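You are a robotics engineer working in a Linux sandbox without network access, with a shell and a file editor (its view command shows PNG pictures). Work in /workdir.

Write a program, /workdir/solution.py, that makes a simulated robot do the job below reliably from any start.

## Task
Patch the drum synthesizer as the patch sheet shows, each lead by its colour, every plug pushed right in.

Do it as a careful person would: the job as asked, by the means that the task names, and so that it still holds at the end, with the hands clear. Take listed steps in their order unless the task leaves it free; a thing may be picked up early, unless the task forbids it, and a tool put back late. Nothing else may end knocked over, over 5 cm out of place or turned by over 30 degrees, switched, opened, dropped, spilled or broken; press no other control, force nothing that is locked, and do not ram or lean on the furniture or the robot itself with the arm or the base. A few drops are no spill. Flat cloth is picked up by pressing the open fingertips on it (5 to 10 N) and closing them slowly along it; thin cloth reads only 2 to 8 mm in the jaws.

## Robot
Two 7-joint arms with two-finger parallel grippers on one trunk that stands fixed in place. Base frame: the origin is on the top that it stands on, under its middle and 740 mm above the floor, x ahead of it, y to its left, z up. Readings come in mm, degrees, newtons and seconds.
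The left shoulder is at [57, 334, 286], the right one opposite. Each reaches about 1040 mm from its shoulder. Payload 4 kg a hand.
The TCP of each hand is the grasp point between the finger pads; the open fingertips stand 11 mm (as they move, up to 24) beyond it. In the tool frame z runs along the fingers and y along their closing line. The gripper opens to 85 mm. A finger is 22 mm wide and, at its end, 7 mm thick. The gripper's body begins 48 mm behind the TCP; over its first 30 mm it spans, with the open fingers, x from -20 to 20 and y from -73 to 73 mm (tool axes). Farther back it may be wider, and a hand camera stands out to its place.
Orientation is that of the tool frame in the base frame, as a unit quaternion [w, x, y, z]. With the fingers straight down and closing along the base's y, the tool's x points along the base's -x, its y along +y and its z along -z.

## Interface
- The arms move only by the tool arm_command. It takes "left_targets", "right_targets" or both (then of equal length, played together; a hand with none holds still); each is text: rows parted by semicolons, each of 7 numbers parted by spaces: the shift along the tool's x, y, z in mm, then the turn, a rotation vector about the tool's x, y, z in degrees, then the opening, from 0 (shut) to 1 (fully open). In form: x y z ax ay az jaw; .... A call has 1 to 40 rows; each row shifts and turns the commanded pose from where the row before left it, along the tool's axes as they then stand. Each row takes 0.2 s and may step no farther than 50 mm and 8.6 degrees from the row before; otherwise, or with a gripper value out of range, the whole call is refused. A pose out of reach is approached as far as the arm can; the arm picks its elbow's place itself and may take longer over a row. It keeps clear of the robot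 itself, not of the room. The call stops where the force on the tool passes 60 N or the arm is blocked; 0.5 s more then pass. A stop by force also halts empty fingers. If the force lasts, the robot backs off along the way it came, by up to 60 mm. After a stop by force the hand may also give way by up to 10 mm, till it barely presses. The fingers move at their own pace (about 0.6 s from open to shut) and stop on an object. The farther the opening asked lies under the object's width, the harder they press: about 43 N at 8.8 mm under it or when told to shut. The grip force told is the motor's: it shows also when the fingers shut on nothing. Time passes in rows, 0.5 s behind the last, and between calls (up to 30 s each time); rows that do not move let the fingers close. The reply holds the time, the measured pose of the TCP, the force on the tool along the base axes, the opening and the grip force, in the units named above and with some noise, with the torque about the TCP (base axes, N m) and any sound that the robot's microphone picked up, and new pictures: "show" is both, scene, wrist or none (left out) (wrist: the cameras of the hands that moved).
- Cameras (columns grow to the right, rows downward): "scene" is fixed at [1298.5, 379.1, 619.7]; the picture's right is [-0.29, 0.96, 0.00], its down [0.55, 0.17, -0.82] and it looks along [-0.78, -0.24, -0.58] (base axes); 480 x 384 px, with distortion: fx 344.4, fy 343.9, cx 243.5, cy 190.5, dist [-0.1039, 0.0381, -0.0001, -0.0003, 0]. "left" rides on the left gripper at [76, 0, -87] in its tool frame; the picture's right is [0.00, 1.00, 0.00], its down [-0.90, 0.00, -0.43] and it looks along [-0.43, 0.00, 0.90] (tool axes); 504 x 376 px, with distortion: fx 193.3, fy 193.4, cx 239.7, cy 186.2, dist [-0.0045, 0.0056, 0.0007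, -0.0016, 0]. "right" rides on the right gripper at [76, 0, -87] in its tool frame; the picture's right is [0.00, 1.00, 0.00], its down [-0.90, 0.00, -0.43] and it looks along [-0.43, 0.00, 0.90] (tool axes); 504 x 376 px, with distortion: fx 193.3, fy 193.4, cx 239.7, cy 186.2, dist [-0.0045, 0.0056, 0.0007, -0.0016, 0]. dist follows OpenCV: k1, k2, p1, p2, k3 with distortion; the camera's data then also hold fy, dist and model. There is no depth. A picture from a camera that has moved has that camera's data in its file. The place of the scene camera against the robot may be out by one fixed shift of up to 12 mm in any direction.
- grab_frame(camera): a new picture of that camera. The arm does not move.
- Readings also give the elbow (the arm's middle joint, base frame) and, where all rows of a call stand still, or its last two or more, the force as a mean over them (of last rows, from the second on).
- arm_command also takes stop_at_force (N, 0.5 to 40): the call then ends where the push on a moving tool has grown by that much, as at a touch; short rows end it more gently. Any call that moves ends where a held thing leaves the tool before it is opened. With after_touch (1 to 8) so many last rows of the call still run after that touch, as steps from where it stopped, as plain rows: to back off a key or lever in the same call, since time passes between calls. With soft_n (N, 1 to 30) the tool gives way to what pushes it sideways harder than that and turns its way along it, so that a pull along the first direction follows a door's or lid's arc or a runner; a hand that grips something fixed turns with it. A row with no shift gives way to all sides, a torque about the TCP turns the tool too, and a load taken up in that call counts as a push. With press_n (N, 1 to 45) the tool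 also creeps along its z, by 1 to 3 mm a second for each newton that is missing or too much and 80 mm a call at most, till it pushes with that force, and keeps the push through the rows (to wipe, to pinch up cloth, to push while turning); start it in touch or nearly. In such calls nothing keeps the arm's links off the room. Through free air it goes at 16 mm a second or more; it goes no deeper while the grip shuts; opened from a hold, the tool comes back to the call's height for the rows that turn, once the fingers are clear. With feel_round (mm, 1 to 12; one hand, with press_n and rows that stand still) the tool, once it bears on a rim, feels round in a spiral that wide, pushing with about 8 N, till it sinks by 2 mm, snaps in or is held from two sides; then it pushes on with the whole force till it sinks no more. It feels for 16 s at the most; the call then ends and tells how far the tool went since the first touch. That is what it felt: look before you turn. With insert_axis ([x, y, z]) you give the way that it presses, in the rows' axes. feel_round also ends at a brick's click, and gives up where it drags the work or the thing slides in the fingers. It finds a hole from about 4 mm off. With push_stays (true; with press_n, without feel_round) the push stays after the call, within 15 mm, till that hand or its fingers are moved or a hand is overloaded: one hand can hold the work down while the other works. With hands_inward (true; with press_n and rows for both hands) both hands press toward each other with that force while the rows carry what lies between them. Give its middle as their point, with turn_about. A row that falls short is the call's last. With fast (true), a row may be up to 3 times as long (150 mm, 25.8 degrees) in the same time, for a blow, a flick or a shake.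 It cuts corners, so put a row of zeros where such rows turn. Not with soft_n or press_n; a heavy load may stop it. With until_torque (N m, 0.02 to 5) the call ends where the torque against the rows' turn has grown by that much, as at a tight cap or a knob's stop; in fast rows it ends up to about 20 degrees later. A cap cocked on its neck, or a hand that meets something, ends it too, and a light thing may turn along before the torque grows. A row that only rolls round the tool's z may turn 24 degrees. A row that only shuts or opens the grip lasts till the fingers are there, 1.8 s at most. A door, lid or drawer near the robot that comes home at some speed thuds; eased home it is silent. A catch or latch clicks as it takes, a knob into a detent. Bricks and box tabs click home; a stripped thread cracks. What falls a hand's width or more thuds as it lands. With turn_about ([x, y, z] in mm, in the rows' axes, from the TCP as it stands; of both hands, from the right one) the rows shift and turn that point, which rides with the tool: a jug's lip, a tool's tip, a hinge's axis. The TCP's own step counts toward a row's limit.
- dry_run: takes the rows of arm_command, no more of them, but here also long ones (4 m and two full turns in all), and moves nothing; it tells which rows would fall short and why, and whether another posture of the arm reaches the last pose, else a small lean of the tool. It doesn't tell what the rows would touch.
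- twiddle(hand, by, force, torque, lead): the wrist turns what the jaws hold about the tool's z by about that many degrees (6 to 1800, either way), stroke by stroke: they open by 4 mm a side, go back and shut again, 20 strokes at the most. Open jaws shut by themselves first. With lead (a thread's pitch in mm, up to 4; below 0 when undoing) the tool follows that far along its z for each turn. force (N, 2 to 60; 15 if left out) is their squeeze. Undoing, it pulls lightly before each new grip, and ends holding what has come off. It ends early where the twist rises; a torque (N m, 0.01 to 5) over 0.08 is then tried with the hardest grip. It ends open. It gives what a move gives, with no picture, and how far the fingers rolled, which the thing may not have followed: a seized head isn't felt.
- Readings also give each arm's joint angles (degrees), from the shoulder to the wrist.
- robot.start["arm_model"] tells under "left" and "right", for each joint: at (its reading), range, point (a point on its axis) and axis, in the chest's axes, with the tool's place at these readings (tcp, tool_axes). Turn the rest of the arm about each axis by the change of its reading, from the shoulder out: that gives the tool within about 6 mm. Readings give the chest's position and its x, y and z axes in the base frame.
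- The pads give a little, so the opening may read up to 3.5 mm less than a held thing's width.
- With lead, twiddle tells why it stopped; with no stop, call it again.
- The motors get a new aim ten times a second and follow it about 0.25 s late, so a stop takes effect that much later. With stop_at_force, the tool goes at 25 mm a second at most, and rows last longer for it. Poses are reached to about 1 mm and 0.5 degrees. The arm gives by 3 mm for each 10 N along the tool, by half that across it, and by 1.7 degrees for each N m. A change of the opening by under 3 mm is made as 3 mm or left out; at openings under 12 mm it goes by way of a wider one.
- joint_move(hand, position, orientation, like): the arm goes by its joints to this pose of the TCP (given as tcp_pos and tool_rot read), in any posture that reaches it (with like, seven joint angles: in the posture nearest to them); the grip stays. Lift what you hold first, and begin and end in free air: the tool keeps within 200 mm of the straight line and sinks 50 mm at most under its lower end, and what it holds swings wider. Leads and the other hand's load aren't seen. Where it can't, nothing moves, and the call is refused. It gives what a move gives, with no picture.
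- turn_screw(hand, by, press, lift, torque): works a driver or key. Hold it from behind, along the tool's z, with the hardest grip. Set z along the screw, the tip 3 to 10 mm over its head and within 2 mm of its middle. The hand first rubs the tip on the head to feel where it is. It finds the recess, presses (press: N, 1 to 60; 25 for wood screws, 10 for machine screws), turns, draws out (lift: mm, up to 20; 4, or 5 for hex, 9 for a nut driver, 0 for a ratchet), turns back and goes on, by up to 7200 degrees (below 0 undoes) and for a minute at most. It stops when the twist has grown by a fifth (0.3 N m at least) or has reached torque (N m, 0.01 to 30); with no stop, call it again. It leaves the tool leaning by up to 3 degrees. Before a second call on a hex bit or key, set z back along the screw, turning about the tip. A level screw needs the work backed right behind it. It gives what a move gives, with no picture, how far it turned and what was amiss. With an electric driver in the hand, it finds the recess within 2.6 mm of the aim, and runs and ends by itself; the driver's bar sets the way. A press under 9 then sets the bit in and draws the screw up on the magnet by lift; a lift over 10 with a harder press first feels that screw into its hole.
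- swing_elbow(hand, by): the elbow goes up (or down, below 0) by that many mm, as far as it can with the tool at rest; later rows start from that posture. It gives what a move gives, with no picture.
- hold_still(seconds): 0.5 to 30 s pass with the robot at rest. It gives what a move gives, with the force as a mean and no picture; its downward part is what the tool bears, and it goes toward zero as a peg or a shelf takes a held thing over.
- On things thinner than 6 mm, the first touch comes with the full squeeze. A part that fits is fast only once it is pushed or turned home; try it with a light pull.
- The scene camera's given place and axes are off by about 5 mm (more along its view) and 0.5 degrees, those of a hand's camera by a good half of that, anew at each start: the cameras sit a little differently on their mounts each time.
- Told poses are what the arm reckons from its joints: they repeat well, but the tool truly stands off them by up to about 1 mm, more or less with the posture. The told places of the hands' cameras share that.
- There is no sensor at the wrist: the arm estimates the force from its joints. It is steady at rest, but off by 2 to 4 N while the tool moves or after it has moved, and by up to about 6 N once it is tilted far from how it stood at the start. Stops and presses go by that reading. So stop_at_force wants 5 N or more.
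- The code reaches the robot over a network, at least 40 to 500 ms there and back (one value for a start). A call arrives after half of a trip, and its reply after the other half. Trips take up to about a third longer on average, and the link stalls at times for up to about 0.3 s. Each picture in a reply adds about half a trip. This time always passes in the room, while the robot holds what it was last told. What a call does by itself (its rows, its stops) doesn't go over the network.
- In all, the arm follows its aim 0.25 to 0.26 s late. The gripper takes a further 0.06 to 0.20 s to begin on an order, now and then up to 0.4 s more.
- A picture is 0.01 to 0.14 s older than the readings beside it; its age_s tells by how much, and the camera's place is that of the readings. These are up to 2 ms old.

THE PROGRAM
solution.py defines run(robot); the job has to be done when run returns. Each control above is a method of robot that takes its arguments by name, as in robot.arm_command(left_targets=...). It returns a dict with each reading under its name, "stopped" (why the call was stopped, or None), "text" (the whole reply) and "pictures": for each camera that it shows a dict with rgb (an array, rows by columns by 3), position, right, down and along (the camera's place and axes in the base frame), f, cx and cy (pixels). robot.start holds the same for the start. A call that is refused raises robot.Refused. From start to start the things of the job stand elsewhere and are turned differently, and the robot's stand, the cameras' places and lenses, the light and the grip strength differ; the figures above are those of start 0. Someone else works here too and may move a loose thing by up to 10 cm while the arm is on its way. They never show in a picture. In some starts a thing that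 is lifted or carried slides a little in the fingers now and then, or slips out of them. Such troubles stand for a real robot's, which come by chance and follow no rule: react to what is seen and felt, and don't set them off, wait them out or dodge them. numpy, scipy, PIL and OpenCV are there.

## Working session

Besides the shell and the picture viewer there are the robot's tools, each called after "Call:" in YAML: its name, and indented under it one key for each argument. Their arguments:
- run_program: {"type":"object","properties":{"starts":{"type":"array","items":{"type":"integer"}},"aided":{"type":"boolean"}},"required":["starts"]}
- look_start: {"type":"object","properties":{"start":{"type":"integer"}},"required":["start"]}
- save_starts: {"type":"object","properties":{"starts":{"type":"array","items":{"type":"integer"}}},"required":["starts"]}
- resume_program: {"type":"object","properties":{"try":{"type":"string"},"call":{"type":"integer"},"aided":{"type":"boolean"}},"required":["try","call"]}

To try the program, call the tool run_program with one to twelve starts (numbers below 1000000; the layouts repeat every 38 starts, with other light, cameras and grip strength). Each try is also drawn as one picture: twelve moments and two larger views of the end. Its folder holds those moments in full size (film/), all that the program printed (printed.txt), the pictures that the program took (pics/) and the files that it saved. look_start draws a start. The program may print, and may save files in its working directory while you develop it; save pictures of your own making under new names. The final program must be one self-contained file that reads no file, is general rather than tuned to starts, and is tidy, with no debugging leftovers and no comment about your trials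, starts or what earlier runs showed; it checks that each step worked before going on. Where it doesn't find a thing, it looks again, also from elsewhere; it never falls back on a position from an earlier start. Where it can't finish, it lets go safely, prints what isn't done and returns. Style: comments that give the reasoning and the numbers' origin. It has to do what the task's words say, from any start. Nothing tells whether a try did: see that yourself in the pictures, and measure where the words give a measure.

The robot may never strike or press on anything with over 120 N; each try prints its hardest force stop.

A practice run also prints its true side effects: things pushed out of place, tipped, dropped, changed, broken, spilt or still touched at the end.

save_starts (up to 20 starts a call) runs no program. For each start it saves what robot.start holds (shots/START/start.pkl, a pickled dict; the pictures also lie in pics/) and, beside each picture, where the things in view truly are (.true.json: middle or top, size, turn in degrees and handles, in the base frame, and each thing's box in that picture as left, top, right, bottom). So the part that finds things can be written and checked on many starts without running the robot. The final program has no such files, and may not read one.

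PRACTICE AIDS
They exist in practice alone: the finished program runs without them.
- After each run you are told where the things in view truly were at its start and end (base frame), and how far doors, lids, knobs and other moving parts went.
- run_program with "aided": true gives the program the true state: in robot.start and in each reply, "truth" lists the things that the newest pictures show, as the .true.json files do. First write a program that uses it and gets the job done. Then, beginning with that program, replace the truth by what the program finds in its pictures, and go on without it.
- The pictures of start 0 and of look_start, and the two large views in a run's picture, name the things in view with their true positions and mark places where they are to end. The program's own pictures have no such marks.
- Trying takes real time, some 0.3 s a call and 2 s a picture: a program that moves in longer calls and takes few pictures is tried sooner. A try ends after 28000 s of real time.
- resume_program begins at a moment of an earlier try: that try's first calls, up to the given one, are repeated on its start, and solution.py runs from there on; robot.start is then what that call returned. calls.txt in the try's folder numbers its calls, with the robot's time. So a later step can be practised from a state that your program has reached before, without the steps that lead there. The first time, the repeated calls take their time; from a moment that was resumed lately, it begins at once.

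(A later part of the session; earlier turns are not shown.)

Call:
run_program:
  starts: [0,19,4,10]
  aided: true

```text
start 0: the program ran to its end; ended at 31 s after 22 calls; force stops 0; side effects: none; picture: runs/007_start0/film.png
truly, at the start (base frame, mm): synth lead middle [455.0, 479.0, 3.0]; synth lead plug middle [593.0, 407.0, 7.0], turned 69.0 degrees; synth lead plug middle [564.0, 459.0, 7.0], turned 69.0 degrees; synth lead middle [424.0, 43.0, 14.0]; synth lead plug middle [524.0, -75.0, 18.0], turned 47.0 degrees; synth lead plug middle [517.0, -15.0, 18.0], turned 47.0 degrees; synth lead middle [321.0, -66.0, 14.0]; synth lead plug middle [422.0, -184.0, 18.0], turned 47.0 degrees; synth lead plug middle [414.0, -125.0, 18.0], turned 47.0 degrees; synth lead middle [372.0, -11.0, 14.0]; synth lead plug middle [473.0, -129.0, 18.0], turned 47.0 degrees; synth lead plug middle [465.0, -70.0, 18.0], turned 47.0 degrees; synth lead middle [690.0, 449.0, 3.0]; synth lead plug middle [817.0, 359.0, 7.0], turned 61.0 degrees; synth lead plug middle [795.0, 415.0, 7.0], turned 61.0 degrees; synth lead middle [269.0, -120.0, 14.0]
truly, at the end (base frame, mm): synth lead middle [455.0, 479.0, 3.0]; synth lead plug middle [593.0, 407.0, 7.0], turned 69.0 degrees; synth lead plug middle [564.0, 459.0, 7.0], turned 69.0 degrees; synth lead middle [424.0, 43.0, 14.0]; synth lead plug middle [524.0, -75.0, 18.0], turned 47.0 degrees; synth lead plug middle [517.0, -15.0, 18.0], turned 47.0 degrees; synth lead middle [321.0, -66.0, 14.0]; synth lead plug middle [422.0, -184.0, 18.0], turned 47.0 degrees; synth lead plug middle [414.0, -125.0, 18.0], turned 47.0 degrees; synth lead middle [372.0, -11.0, 14.0]; synth lead plug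 middle [473.0, -129.0, 18.0], turned 47.0 degrees; synth lead plug middle [465.0, -70.0, 18.0], turned 47.0 degrees; synth lead middle [690.0, 449.0, 3.0]; synth lead plug middle [817.0, 359.0, 7.0], turned 61.0 degrees; synth lead plug middle [795.0, 415.0, 7.0], turned 61.0 degrees; synth lead middle [269.0, -120.0, 14.0]
ose from here)', 'truth': [{'name': 'synth lead', 'centre': [455.0, 479.0, 3.0], 'corners': [[382.0, 527.0, 2.0], [371.0, 499.0, 2.0], [563.0, 419.0, 7.0], [563.0, 419.0, 7.0]], 'top_z': 7.0}, {'name': 'synth lead plug', 'centre': [593.0, 407.0, 7.0], 'size': [14.0, 14.0, 68.0], 'yaw': 69.0, 'tilt': 90, 'foot_top_z': [0.0, 14.0]}, {'name': 'synth lead plug', 'centre': [564.0, 459.0, 7.0], 'size': [14.0, 14.0, 68.0], 'yaw': 69.0, 'tilt': 90, 'foot_top_z': [0.0, 14.0]}, {'name': 'synth lead', 'centre': [424.0, 43.0, 14.0], 'corners': [[369.0, 113.0, 13.0], [353.0, 93.0, 13.0], [501.0, -53.0, 18.0], [501.0, -53.0, 18.0]], 'top_z': 18.0}, {'name': 'synth lead plug', 'centre': [524.0, -75.0, 18.0], 'size': [14.0, 14.0, 68.0], 'yaw': 47.0, 'tilt': 90, 'foot_top_z': [11.0, 25.0]}, {'name': 'synth lead plug', 'centre': [517.0, -15.0, 18.0], 'size': [14.0, 14.0, 68.0], 'yaw': 47.0, 'tilt': 90, 'foot_top_z': [11.0, 25.0]}, {'name': 'synth lead', 'centre': [321.0, -66.0, 14.0], 'corners': [[265.0, 10.0, 13.0], [248.0, -11.0, 13.0], [398.0, -162.0, 18.0], [398.0, -162.0, 18.0]], 'top_z': 18.0}, {'name': 'synth lead plug', 'centre': [422.0, -184.0, 18.0], 'size': [14.0, 14.0, 68.0], 'yaw': 47.0, 'tilt': 90, 'foot_top_z': [11.0, 25.0]}, {'name': 'synth lead plug', 'centre': [414.0, -125.0, 18.0], 'size': [14.0, 14.0, 68.0], 'yaw': 47.0, 'tilt': 90, 'foot_top_z': [11.0, 25.0]}, {'name': 'synth lead', 'centre': [372.0, -11.0, 14.0], 'corners': [[322.0, 61.0, 13.0],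 [303.0, 39.0, 13.0], [450.0, -107.0, 18.0], [450.0, -107.0, 18.0]], 'top_z': 18.0}, {'name': 'synth lead plug', 'centre': [473.0, -129.0, 18.0], 'size': [14.0, 14.0, 68.0], 'yaw': 47.0, 'tilt': 90, 'foot_top_z': [11.0, 25.0]}, {'name': 'synth lead plug', 'centre': [465.0, -70.0, 18.0], 'size': [14.0, 14.0, 68.0], 'yaw': 47.0, 'tilt': 90, 'foot_top_z': [11.0, 25.0]}, {'name': 'synth lead', 'centre': [690.0, 449.0, 3.0], 'corners': [[624.0, 506.0, 2.0], [611.0, 480.0, 2.0], [789.0, 375.0, 7.0], [789.0, 375.0, 7.0]], 'top_z': 7.0}, {'name': 'synth lead plug', 'centre': [817.0, 359.0, 7.0], 'size': [14.0, 14.0, 68.0], 'yaw': 61.0, 'tilt': 90, 'foot_top_z': [0.0, 14.0]}, {'name': 'synth lead plug', 'centre': [795.0, 415.0, 7.0], 'size': [14.0, 14.0, 68.0], 'yaw': 61.0, 'tilt': 90, 'foot_top_z': [0.0, 14.0]}, {'name': 'synth lead', 'centre': [269.0, -120.0, 14.0], 'corners': [[214.0, -45.0, 13.0], [197.0, -66.0, 13.0], [347.0, -217.0, 18.0], [347.0, -217.0, 18.0]], 'top_z': 18.0}], 'pictures': {}}
real time 32 cpu 4

start 19: the program ran to its end; ended at 20 s after 22 calls; force stops 0; side effects: none; picture: runs/007_start19/film.png
truly, at the start (base frame, mm): synth lead middle [258.0, 543.0, 3.0]; synth lead plug middle [408.0, 504.0, 7.0], turned 81.0 degrees; synth lead plug middle [369.0, 548.0, 7.0], turned 81.0 degrees; synth lead middle [462.0, 132.0, 14.0]; synth lead plug middle [616.0, 117.0, 18.0], turned 91.0 degrees; synth lead plug middle [570.0, 154.0, 18.0], turned 91.0 degrees; synth lead middle [463.0, -18.0, 14.0]; synth lead plug middle [618.0, -33.0, 18.0], turned 91.0 degrees; synth lead plug middle [572.0, 4.0, 18.0], turned 91.0 degrees; synth lead middle [463.0, 57.0, 14.0]; synth lead plug middle [617.0, 42.0, 18.0], turned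 91.0 degrees; synth lead plug middle [571.0, 79.0, 18.0], turned 91.0 degrees; synth lead middle [259.0, 629.0, 3.0]; synth lead plug middle [414.0, 624.0, 7.0], turned 95.0 degrees; synth lead plug middle [365.0, 658.0, 7.0], turned 95.0 degrees; synth lead middle [464.0, -93.0, 14.0]
truly, at the end (base frame, mm): synth lead middle [258.0, 543.0, 3.0]; synth lead plug middle [408.0, 504.0, 7.0], turned 81.0 degrees; synth lead plug middle [369.0, 548.0, 7.0], turned 81.0 degrees; synth lead middle [462.0, 132.0, 14.0]; synth lead plug middle [616.0, 117.0, 18.0], turned 91.0 degrees; synth lead plug middle [570.0, 154.0, 18.0], turned 91.0 degrees; synth lead middle [463.0, -18.0, 14.0]; synth lead plug middle [618.0, -33.0, 18.0], turned 91.0 degrees; synth lead plug middle [572.0, 4.0, 18.0], turned 91.0 degrees; synth lead middle [463.0, 57.0, 14.0]; synth lead plug middle [617.0, 42.0, 18.0], turned 91.0 degrees; synth lead plug middle [571.0, 79.0, 18.0], turned 91.0 degrees; synth lead middle [259.0, 629.0, 3.0]; synth lead plug middle [414.0, 624.0, 7.0], turned 95.0 degrees; synth lead plug middle [365.0, 658.0, 7.0], turned 95.0 degrees; synth lead middle [464.0, -93.0, 14.0]
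arm reaches the last pose)', 'truth': [{'name': 'synth lead', 'centre': [258.0, 543.0, 3.0], 'corners': [[172.0, 544.0, 2.0], [377.0, 509.0, 7.0], [377.0, 509.0, 7.0], [177.0, 574.0, 2.0]], 'top_z': 7.0}, {'name': 'synth lead plug', 'centre': [408.0, 504.0, 7.0], 'size': [14.0, 14.0, 68.0], 'yaw': 81.0, 'tilt': 90, 'foot_top_z': [0.0, 14.0]}, {'name': 'synth lead plug', 'centre': [369.0, 548.0, 7.0], 'size': [14.0, 14.0, 68.0], 'yaw': 81.0, 'tilt': 90, 'foot_top_z': [0.0, 14.0]}, {'name': 'synth lead', 'centre': [462.0, 132.0, 14.0], 'corners': [[374.0, 144.0, 13.0], [376.0, 119.0, 13.0], [584.0, 116.0, 18.0], [584.0, 116.0, 18.0]], 'top_z': 18.0}, {'name': 'synth lead plug', 'centre': [616.0, 117.0, 18.0], 'size': [14.0, 14.0, 68.0], 'yaw': 91.0, 'tilt': 90, 'foot_top_z': [11.0, 25.0]}, {'name': 'synth lead plug', 'centre': [570.0, 154.0, 18.0], 'size': [14.0, 14.0, 68.0], 'yaw': 91.0, 'tilt': 90, 'foot_top_z': [11.0, 25.0]}, {'name': 'synth lead', 'centre': [463.0, -18.0, 14.0], 'corners': [[371.0, -2.0, 13.0], [373.0, -29.0, 13.0], [586.0, -34.0, 18.0], [586.0, -34.0, 18.0]], 'top_z': 18.0}, {'name': 'synth lead plug', 'centre': [618.0, -33.0, 18.0], 'size': [14.0, 14.0, 68.0], 'yaw': 91.0, 'tilt': 90, 'foot_top_z': [11.0, 25.0]}, {'name': 'synth lead plug', 'centre': [572.0, 4.0, 18.0], 'size': [14.0, 14.0, 68.0], 'yaw': 91.0, 'tilt': 90, 'foot_top_z': [11.0, 25.0]}, {'name': 'synth lead', 'centre': [463.0, 57.0, 14.0], 'corners': [[377.0, 74.0, 13.0], [378.0, 45.0, 13.0], [585.0, 41.0, 18.0], [585.0, 41.0, 18.0]], 'top_z': 18.0}, {'name': 'synth lead plug', 'centre': [617.0, 42.0, 18.0], 'size': [14.0, 14.0, 68.0], 'yaw': 91.0, 'tilt': 90, 'foot_top_z': [11.0, 25.0]}, {'name': 'synth lead plug', 'centre': [571.0, 79.0, 18.0], 'size': [14.0, 14.0, 68.0], 'yaw': 91.0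, 'tilt': 90, 'foot_top_z': [11.0, 25.0]}, {'name': 'synth lead', 'centre': [259.0, 629.0, 3.0], 'corners': [[172.0, 640.0, 2.0], [175.0, 611.0, 2.0], [382.0, 622.0, 7.0], [382.0, 622.0, 7.0]], 'top_z': 7.0}, {'name': 'synth lead plug', 'centre': [414.0, 624.0, 7.0], 'size': [14.0, 14.0, 68.0], 'yaw': 95.0, 'tilt': 90, 'foot_top_z': [0.0, 14.0]}, {'name': 'synth lead plug', 'centre': [365.0, 658.0, 7.0], 'size': [14.0, 14.0, 68.0], 'yaw': 95.0, 'tilt': 90, 'foot_top_z': [0.0, 14.0]}, {'name': 'synth lead', 'centre': [464.0, -93.0, 14.0], 'corners': [[372.0, -77.0, 13.0], [374.0, -104.0, 13.0], [587.0, -109.0, 18.0], [587.0, -109.0, 18.0]], 'top_z': 18.0}], 'pictures': {}}
real time 24 cpu 4

start 4: the program ran to its end; ended at 27 s after 22 calls; force stops 0; side effects: none; picture: runs/007_start4/film.png
truly, at the start (base frame, mm): synth lead middle [591.0, 542.0, 5.0]; synth lead plug middle [622.0, 389.0, 7.0], turned 17.0 degrees; synth lead plug middle [649.0, 449.0, 8.0], turned 18.0 degrees; synth lead middle [412.0, 37.0, 14.0]; synth lead plug middle [508.0, -85.0, 18.0], turned 45.0 degrees; synth lead plug middle [503.0, -25.0, 18.0], turned 44.0 degrees; synth lead middle [305.0, -68.0, 14.0]; synth lead plug middle [401.0, -190.0, 18.0], turned 45.0 degrees; synth lead plug middle [396.0, -130.0, 18.0], turned 44.0 degrees; synth lead middle [359.0, -15.0, 14.0]; synth lead plug middle [454.0, -137.0, 18.0], turned 45.0 degrees; synth lead plug middle [449.0, -78.0, 18.0], turned 44.0 degrees; synth lead middle [637.0, 468.0, 3.0]; synth lead plug middle [773.0, 393.0, 7.0], turned 67.0 degrees; synth lead plug middle [745.0, 445.0, 7.0], turned 67.0 degrees; synth lead middle [251.0, -120.0, 14.0]
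truly, at the end (base frame, mm): synth lead middle [591.0, 542.0, 5.0]; synth lead plug middle [622.0, 389.0, 7.0], turned 17.0 degrees; synth lead plug middle [649.0, 449.0, 8.0], turned 18.0 degrees; synth lead middle [412.0, 37.0, 14.0]; synth lead plug middle [508.0, -85.0, 18.0], turned 45.0 degrees; synth lead plug middle [503.0, -25.0, 18.0], turned 44.0 degrees; synth lead middle [305.0, -68.0, 14.0]; synth lead plug middle [401.0, -190.0, 18.0], turned 45.0 degrees; synth lead plug middle [396.0, -130.0, 18.0], turned 44.0 degrees; synth lead middle [359.0, -15.0, 14.0]; synth lead plug middle [454.0, -137.0, 18.0], turned 45.0 degrees; synth lead plug middle [449.0, -78.0, 18.0], turned 44.0 degrees; synth lead middle [637.0, 468.0, 3.0]; synth lead plug middle [773.0, 393.0, 7.0], turned 67.0 degrees; synth lead plug middle [745.0, 445.0, 7.0], turned 67.0 degrees; synth lead middle [251.0, -120.0, 14.0]
se from here)', 'truth': [{'name': 'synth lead', 'centre': [591.0, 542.0, 5.0], 'corners': [[550.0, 618.0, 2.0], [612.0, 419.0, 8.0], [612.0, 419.0, 8.0], [578.0, 629.0, 2.0]], 'top_z': 9.0}, {'name': 'synth lead plug', 'centre': [622.0, 389.0, 7.0], 'size': [14.0, 14.0, 68.0], 'yaw': 17.0, 'tilt': 88, 'foot_top_z': [-1.0, 16.0]}, {'name': 'synth lead plug', 'centre': [649.0, 449.0, 8.0], 'size': [14.0, 14.0, 68.0], 'yaw': 18.0, 'tilt': 90, 'foot_top_z': [0.0, 15.0]}, {'name': 'synth lead', 'centre': [412.0, 37.0, 14.0], 'corners': [[360.0, 110.0, 13.0], [343.0, 90.0, 13.0], [486.0, -62.0, 18.0], [486.0, -62.0, 18.0]], 'top_z': 18.0}, {'name': 'synth lead plug', 'centre': [508.0, -85.0, 18.0], 'size': [14.0, 14.0, 68.0], 'yaw': 45.0, 'tilt': 90, 'foot_top_z': [11.0, 25.0]}, {'name': 'synth lead plug', 'centre': [503.0, -25.0, 18.0], 'size': [14.0, 14.0, 68.0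], 'yaw': 44.0, 'tilt': 90, 'foot_top_z': [11.0, 25.0]}, {'name': 'synth lead', 'centre': [305.0, -68.0, 14.0], 'corners': [[252.0, 10.0, 13.0], [235.0, -10.0, 13.0], [378.0, -167.0, 18.0], [378.0, -167.0, 18.0]], 'top_z': 18.0}, {'name': 'synth lead plug', 'centre': [401.0, -190.0, 18.0], 'size': [14.0, 14.0, 68.0], 'yaw': 45.0, 'tilt': 90, 'foot_top_z': [11.0, 25.0]}, {'name': 'synth lead plug', 'centre': [396.0, -130.0, 18.0], 'size': [14.0, 14.0, 68.0], 'yaw': 44.0, 'tilt': 90, 'foot_top_z': [11.0, 25.0]}, {'name': 'synth lead', 'centre': [359.0, -15.0, 14.0], 'corners': [[291.0, 38.0, 13.0], [432.0, -114.0, 18.0], [432.0, -114.0, 18.0], [312.0, 59.0, 13.0]], 'top_z': 18.0}, {'name': 'synth lead plug', 'centre': [454.0, -137.0, 18.0], 'size': [14.0, 14.0, 68.0], 'yaw': 45.0, 'tilt': 90, 'foot_top_z': [11.0, 25.0]}, {'name': 'synth lead plug', 'centre': [449.0, -78.0, 18.0], 'size': [14.0, 14.0, 68.0], 'yaw': 44.0, 'tilt': 90, 'foot_top_z': [11.0, 25.0]}, {'name': 'synth lead', 'centre': [637.0, 468.0, 3.0], 'corners': [[565.0, 518.0, 2.0], [555.0, 491.0, 2.0], [743.0, 405.0, 7.0], [743.0, 405.0, 7.0]], 'top_z': 7.0}, {'name': 'synth lead plug', 'centre': [773.0, 393.0, 7.0], 'size': [14.0, 14.0, 68.0], 'yaw': 67.0, 'tilt': 90, 'foot_top_z': [0.0, 14.0]}, {'name': 'synth lead plug', 'centre': [745.0, 445.0, 7.0], 'size': [14.0, 14.0, 68.0], 'yaw': 67.0, 'tilt': 90, 'foot_top_z': [0.0, 14.0]}, {'name': 'synth lead', 'centre': [251.0, -120.0, 14.0], 'corners': [[199.0, -42.0, 13.0], [181.0, -63.0, 13.0], [325.0, -220.0, 18.0], [325.0, -220.0, 18.0]], 'top_z': 18.0}], 'pictures': {}}
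real time 31 cpu 4

start 10: the program crashed; ended at 20 s after 17 calls; force stops 0; side effects: none; picture: runs/007_start10/film.png
truly, at the start (base frame, mm): synth lead middle [592.0, 485.0, 4.0]; synth lead plug middle [670.0, 352.0, 7.0], turned 33.0 degrees; synth lead plug middle [687.0, 423.0, 7.0], turned 45.0 degrees; synth lead middle [431.0, 62.0, 14.0]; synth lead plug middle [526.0, -60.0, 18.0], turned 44.0 degrees; synth lead plug middle [521.0, -1.0, 18.0], turned 44.0 degrees; synth lead middle [323.0, -42.0, 14.0]; synth lead plug middle [418.0, -165.0, 18.0], turned 44.0 degrees; synth lead plug middle [413.0, -105.0, 18.0], turned 44.0 degrees; synth lead middle [377.0, 10.0, 14.0]; synth lead plug middle [472.0, -112.0, 18.0], turned 44.0 degrees; synth lead plug middle [467.0, -53.0, 18.0], turned 44.0 degrees; synth lead middle [691.0, 415.0, 4.0]; synth lead plug middle [828.0, 351.0, 7.0], turned 72.0 degrees; synth lead plug middle [803.0, 398.0, 7.0], turned 73.0 degrees; synth lead middle [269.0, -94.0, 14.0]
truly, at the end (base frame, mm): synth lead middle [592.0, 485.0, 4.0]; synth lead plug middle [670.0, 352.0, 7.0], turned 33.0 degrees; synth lead plug middle [687.0, 423.0, 7.0], turned 45.0 degrees; synth lead middle [431.0, 62.0, 14.0]; synth lead plug middle [526.0, -60.0, 18.0], turned 44.0 degrees; synth lead plug middle [521.0, -1.0, 18.0], turned 44.0 degrees; synth lead middle [323.0, -42.0, 14.0]; synth lead plug middle [418.0, -165.0, 18.0], turned 44.0 degrees; synth lead plug middle [413.0, -105.0, 18.0], turned 44.0 degrees; synth lead middle [377.0, 10.0, 14.0]; synth lead plug middle [472.0, -112.0, 18.0], turned 44.0 degrees; synth lead plug middle [467.0, -53.0, 18.0], turned 44.0 degrees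; synth lead middle [691.0, 415.0, 4.0]; synth lead plug middle [828.0, 351.0, 7.0], turned 72.0 degrees; synth lead plug middle [803.0, 398.0, 7.0], turned 73.0 degrees; synth lead middle [269.0, -94.0, 14.0]
0.8049967 [496.7 149.1  59. ] 45
look [-0.5 -0.5  0.1] [168.6 -55.9 113.1  57.6  42.   93.7 105. ] [169.8 -53.3 120.   57.7  36.4  91.3 108.1]
0.7127835 [505.6 137.1  59. ] 45.0
look [ 1.1  0.6 -0.3] [154.5 -54.8 120.4  76.2  32.7  68.   64.9] [155.3 -53.1 123.5  76.8  29.8  66.4  66.6]
look [-0.2 -0.8 -0. ] [175.5 -28.1 155.6 115.1  39.7  17.4 -35.8] None
look [-1.   1.1  1.1] [132.8 -53.9 121.6  73.9  35.7  63.3  37.5] [133.4 -54.1 122.1  73.2  35.6  63.9  38.1]
look [ 0.2 -0.4  0.2] [119.6 -55.6 115.6  84.   33.8  53.5  43.7] [119.8 -54.8 117.3  83.9  31.4  52.8  45.5]
look [-1.7  0.2  1.7] [165.7 -44.9 127.9  80.3  35.7  71.9   4.9] [167.2 -44.1 131.1  79.9  33.7  71.    6.1]
look [10.5  9.5 -1.7] [170.7 -60.2  91.4  99.9  64.8  72.8 -47.7] None
look [61.5 28.8 40.4] [170.6 -60.3  91.3  99.9  64.8  72.8 -47.7] None
Traceback (most recent call last):
  File "solution.py", line 592, in run
    t=_tm.time();c=_tm.process_time();_run(_Rec(robot));print('real time %.0f cpu %.0f'%(_tm.time()-t,_tm.process_time()-c))
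                                      ~~~~^^^^^^^^^^^^^
  File "solution.py", line 566, in run
    vs=look(-110,100,330,f,-45)
  File "solution.py", line 557, in look
    L.go(pose);print('look',L.p-pose.p,L.joints,None if q is None else q[-1]);v=L.picture();return v
    ~~~~^^^^^^
  File "solution.py", line 326, in go
    return self.call(rows + [np.zeros(6)], **options)
           ~~~~~~~~~^^^^^^^^^^^^^^^^^^^^^^^^^^^^^^^^^
  File "solution.py", line 304, in call
    self.readings.update(self.robot.arm_command(**{f'{self.name}_targets': text}, **options))
                         ~~~~~~~~~~~~~~~~~~~~~~^^^^^^^^^^^^^^^^^^^^^^^^^^^^^^^^^^^^^^^^^^^^^
  File "solution.py", line 585, in g
    try: r=f(**k)
           ~^^^^^
Refused: row 1 steps farther than a row can; nothing moved
```

```bash
cd /workdir && ls -la . src dev runs && wc -l src/*.py && cat src/10_core.py
```

```text
.:
total 92
drwxr-xr-x  9 agent agent  4096 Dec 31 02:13 .
drwxr-xr-x 22 root  root   4096 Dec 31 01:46 ..
drwxr-xr-x  2 agent agent  4096 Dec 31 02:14 dev
-rw-r--r--  1 agent agent   674 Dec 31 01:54 mont.py
drwxr-xr-x  2 agent agent  4096 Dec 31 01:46 pics
drwxr-xr-x 10 agent agent  4096 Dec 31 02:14 runs
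drwxr-xr-x 40 agent agent  4096 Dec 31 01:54 shots
-rw-r--r--  1 agent agent 25773 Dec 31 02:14 solution.py
drwxr-xr-x  2 agent agent  4096 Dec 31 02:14 src
drwxr-xr-x  3 agent agent  4096 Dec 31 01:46 start0
-rw-r--r--  1 agent agent  1222 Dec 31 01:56 t1.py
-rw-r--r--  1 agent agent  2157 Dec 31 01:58 t2.py
-rw-r--r--  1 agent agent  2141 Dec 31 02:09 t3.py
-rw-r--r--  1 agent agent  1024 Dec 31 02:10 t4.py
-rw-r--r--  1 agent agent  1129 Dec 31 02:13 t5.py
-rw-r--r--  1 agent agent   746 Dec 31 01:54 tr.py
drwxr-xr-x  2 agent agent  4096 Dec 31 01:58 v

dev:
total 44
drwxr-xr-x 2 agent agent 4096 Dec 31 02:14 .
drwxr-xr-x 9 agent agent 4096 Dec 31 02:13 ..
-rw-r--r-- 1 agent agent 2464 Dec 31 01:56 base0.py
-rw-r--r-- 1 agent agent  891 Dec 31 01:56 e1.py
-rw-r--r-- 1 agent agent 1483 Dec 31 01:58 e2.py
-rw-r--r-- 1 agent agent  780 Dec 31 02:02 e3.py
-rw-r--r-- 1 agent agent  948 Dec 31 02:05 e4.py
-rw-r--r-- 1 agent agent 1186 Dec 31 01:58 geo.py
-rw-r--r-- 1 agent agent  734 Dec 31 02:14 rec.py
-rw-r--r-- 1 agent agent 1654 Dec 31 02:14 s1.py
-rw-r--r-- 1 agent agent  787 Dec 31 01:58 show.py

runs:
total 40
drwxr-xr-x 10 agent agent 4096 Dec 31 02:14 .
drwxr-xr-x  9 agent agent 4096 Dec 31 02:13 ..
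drwxr-xr-x  4 agent agent 4096 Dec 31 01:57 003_start0
drwxr-xr-x  4 agent agent 4096 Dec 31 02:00 004_start0
drwxr-xr-x  4 agent agent 4096 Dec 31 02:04 005_start0
drwxr-xr-x  4 agent agent 4096 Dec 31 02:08 006_start0
drwxr-xr-x  4 agent agent 4096 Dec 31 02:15 007_start0
drwxr-xr-x  4 agent agent 4096 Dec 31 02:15 007_start10
drwxr-xr-x  4 agent agent 4096 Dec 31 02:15 007_start19
drwxr-xr-x  4 agent agent 4096 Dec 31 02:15 007_start4

src:
total 36
drwxr-xr-x 2 agent agent 4096 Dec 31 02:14 .
drwxr-xr-x 9 agent agent 4096 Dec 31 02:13 ..
-rw-r--r-- 1 agent agent 8031 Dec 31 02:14 10_core.py
-rw-r--r-- 1 agent agent 5856 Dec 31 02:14 20_arm.py
-rw-r--r-- 1 agent agent 9498 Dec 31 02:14 30_panel.py
  195 src/10_core.py
  148 src/20_arm.py
  202 src/30_panel.py
  545 total
import itertools
from collections import namedtuple

import cv2
import numpy as np
from scipy.optimize import least_squares, minimize
from scipy.spatial.transform import Rotation

UP = np.array([0.0, 0.0, 1.0])


class Trouble(Exception):
    """A step did not work; the caller may look again and retry."""


# ---------------------------------------------------------------------------
# Geometry. Lengths are in mm and angles in degrees, in the base frame.
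# ---------------------------------------------------------------------------

def unit(v):
    return v / np.linalg.norm(v, axis=-1, keepdims=True)


def heading(yaw):
    return np.array([np.cos(np.radians(yaw)), np.sin(np.radians(yaw)), 0.0])


def yaw_of(v):
    return np.degrees(np.arctan2(v[1], v[0]))


def wrap(angle):
    return (angle + 180.0) % 360.0 - 180.0


def turn(rotvec):
    return cv2.Rodrigues(np.radians(np.asarray(rotvec, float)))[0]


def turn_between(first, second):
    """Rotation vector from one attitude to another, in the axes of the first."""
    return np.degrees(Rotation.from_matrix(first.T @ second).as_rotvec())


def box_distance(points, low, high):
    """Signed distance from a box whose edges run along the points' axes."""
    d = np.maximum(np.subtract(low, points), np.subtract(points, high))
    return np.linalg.norm(np.maximum(d, 0), axis=-1) + np.minimum(d.max(-1), 0)


def segment_distance(points, a, b):
    t = np.clip((points - a) @ (b - a) / ((b - a) @ (b - a)), 0, 1)
    return np.linalg.norm(points - a - t[..., None] * (b - a), axis=-1)


class Pose(namedtuple('Pose', 'p yaw pitch')):
    """A tool pose with a level closing line, which is all that this job needs.

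    The hand's camera is on the side that yaw points to. At pitch 0 the fingers
    point down; a positive pitch swings them toward yaw, so the camera is on top.
    """

    @property
    def R(self):
        c, s = np.cos(np.radians(self.pitch)), np.sin(np.radians(self.pitch))
        h = heading(self.yaw)
        return np.column_stack([h * c + UP * s, (h[1], -h[0], 0.0), h * s - UP * c])

    def moved(self, by):
        return self._replace(p=self.p + by)

    def at_height(self, z):
        return self.moved(UP * (z - self.p[2]))

    def to_base(self, points):
        return self.p + np.asarray(points, float) @ self.R.T

    @staticmethod
    def placing(tool_point, place, yaw, pitch):
        """The pose that brings a point of the tool to a place."""
        return Pose(place - Pose(np.zeros(3), yaw, pitch).to_base(tool_point), yaw, pitch)


def trace(poses, step=40.0, swing=8.0):
    """Poses along straight legs, without the first, no more than a step apart."""
    out = []
    for a, b in zip(poses, poses[1:]):
        angle = np.hypot(b.yaw - a.yaw, b.pitch - a.pitch)
        n = int(np.ceil(max(np.linalg.norm(b.p - a.p) / step, angle / swing, 1)))
        out += [Pose(*(x + (y - x) * k / n for x, y in zip(a, b))) for k in range(1, n + 1)]
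    return out


# ---------------------------------------------------------------------------
# The hand's shape, in the tool frame, for clearances and for what it hides.
# ---------------------------------------------------------------------------

CAMERA = np.array([76.0, 0.0, -87.0])
HALF_FINGER = 11.0


def fingertip(opening):
    """How far the tips stand beyond the TCP: each swings on a link of 57.5 mm."""
    return np.sqrt(57.5 ** 2 - (opening / 2 - 5.5) ** 2) - 33.0


def hand_parts(opening):
    """The corners of convex parts, measured in pictures of one hand by the other."""
    y, z = opening / 2, fingertip(opening)
    knuckle = np.array([62.0, -87.0]) + np.array([-5.0, 21.0]) * (85 - opening) / 71
    finger = [
        (11, [(y, z), (y + 7, z), (y + 13, z - 9), (y, z - 38), (y + 13, z - 34)]),
        (13, [(y, z - 38), (y + 11, z - 28), (y + 31, z - 47), (y + 2, z - 51)]),
        (11, [(y + 20, z - 52), (y + 31, z - 47), knuckle + (7, 0), knuckle - (10, 10)]),
        (19, [(y + 1, z - 42), (y + 13, z - 42), (21, -80), (6, -80)])]
    parts = [np.array([(sx * half, sy * a, b) for sx in (-1, 1) for a, b in outline])
             for half, outline in finger for sy in (-1, 1)]
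    ring = np.array([heading(a) for a in range(0, 360, 45)])
    parts.append(np.array([(sx * a, sy * b, c) for sx in (-1, 1) for sy in (-1, 1)
                           for a, b, c in ((18, 20, -48), (20, 43, -78), (34, 32, -105))]))
    parts.append(np.vstack([ring * 40 + UP * -105, ring * 45 + UP * -200]))
    parts.append(np.vstack([ring * 45 + UP * -200, ring * 48 + UP * -340]))
    parts.append(np.array(list(itertools.product((35, 77), (-47, 47), (-166, -141)))))
    parts.append(np.array([(a, sy * 15, b) for sy in (-1, 1)
                           for a, b in ((88, -80), (62, -92), (74, -118), (100, -106))]))
    return parts


def hand_points(opening):
    """Points on the hand, denser on the fingers than on the wrist."""
    out = []
    for part in hand_parts(opening):
        a, b = np.triu_indices(len(part), 1)
        out += [part, (part[a] + part[b]) / 2]
    return np.unique(np.round(np.vstack(out) * 2) / 2, axis=0)


# ---------------------------------------------------------------------------
# Pictures
# ---------------------------------------------------------------------------

class View:
    """A picture with its camera's place, which calibration may correct."""

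    def __init__(self, name, picture):
        self.name, self.lens = name, picture
        self.rgb = np.asarray(picture['rgb'], np.float32)
        self.told = (np.array(picture['position'], float),
                     np.array([picture[k] for k in ('right', 'down', 'along')], float))
        self.position, self.axes = self.told
        self.seen = np.ones(self.rgb.shape[:2], np.float32)

    def correct(self, mount):
        """Applies a shift and a turn, both given in the camera's own axes."""
        position, axes = self.told
        self.position, self.axes = position + mount[:3] @ axes, turn(mount[3:]).T @ axes

    def project(self, points):
        c = (np.asarray(points) - self.position) @ self.axes.T
        depth = np.maximum(c[..., 2], 1e-3)
        # Far outside the picture the lens polynomial would fold back into it.
        x, y = np.clip(c[..., 0] / depth, -2, 2), np.clip(c[..., 1] / depth, -2, 2)
        k1, k2, p1, p2, k3 = self.lens['dist']
        r = x * x + y * y
        gain = 1 + r * (k1 + r * (k2 + r * k3))
        return np.stack([
            self.lens['cx'] + self.lens['f'] * (x * gain + 2 * p1 * x * y + p2 * (r + 2 * x * x)),
            self.lens['cy'] + self.lens['fy'] * (y * gain + 2 * p2 * x * y + p1 * (r + 2 * y * y))], -1)

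    def rays(self, pixels):
        lens = self.lens
        matrix = np.array([[lens['f'], 0, lens['cx']], [0, lens['fy'], lens['cy']], [0, 0, 1]])
        xy = cv2.undistortPoints(np.asarray(pixels, float).reshape(-1, 1, 2), matrix,
                                 np.asarray(lens['dist'], float))[:, 0]
        return unit(np.column_stack([xy, np.ones(len(xy))]) @ self.axes)

    def sample(self, image, points):
        """An image's values at a 2-D array of points in the room; 0 outside it."""
        uv = self.project(points).astype(np.float32)
        return cv2.remap(image, uv[..., 0], uv[..., 1], cv2.INTER_LINEAR)

    def hide(self, parts):
        """Marks the pixels behind convex parts as telling nothing."""
        for part in parts:
            a, b = np.triu_indices(len(part), 1)
            points = np.vstack([part[a] + (part[b] - part[a]) * t for t in np.linspace(0, 1, 6)])
            c = (points - self.position) @ self.axes.T
            points = points[(c[:, 2] > 8) & (np.abs(c[:, :2]).max(1) < 2 * c[:, 2])]
            if len(points) > 2:
                hull = cv2.convexHull(np.round(self.project(points) * 8).astype(np.int32))
                cv2.fillConvexPoly(self.seen, hull, 0.0, shift=3)


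def plane_grid(origin, across, down, us, vs):
    return origin + np.asarray(us)[None, :, None] * across + np.asarray(vs)[:, None, None] * down
```

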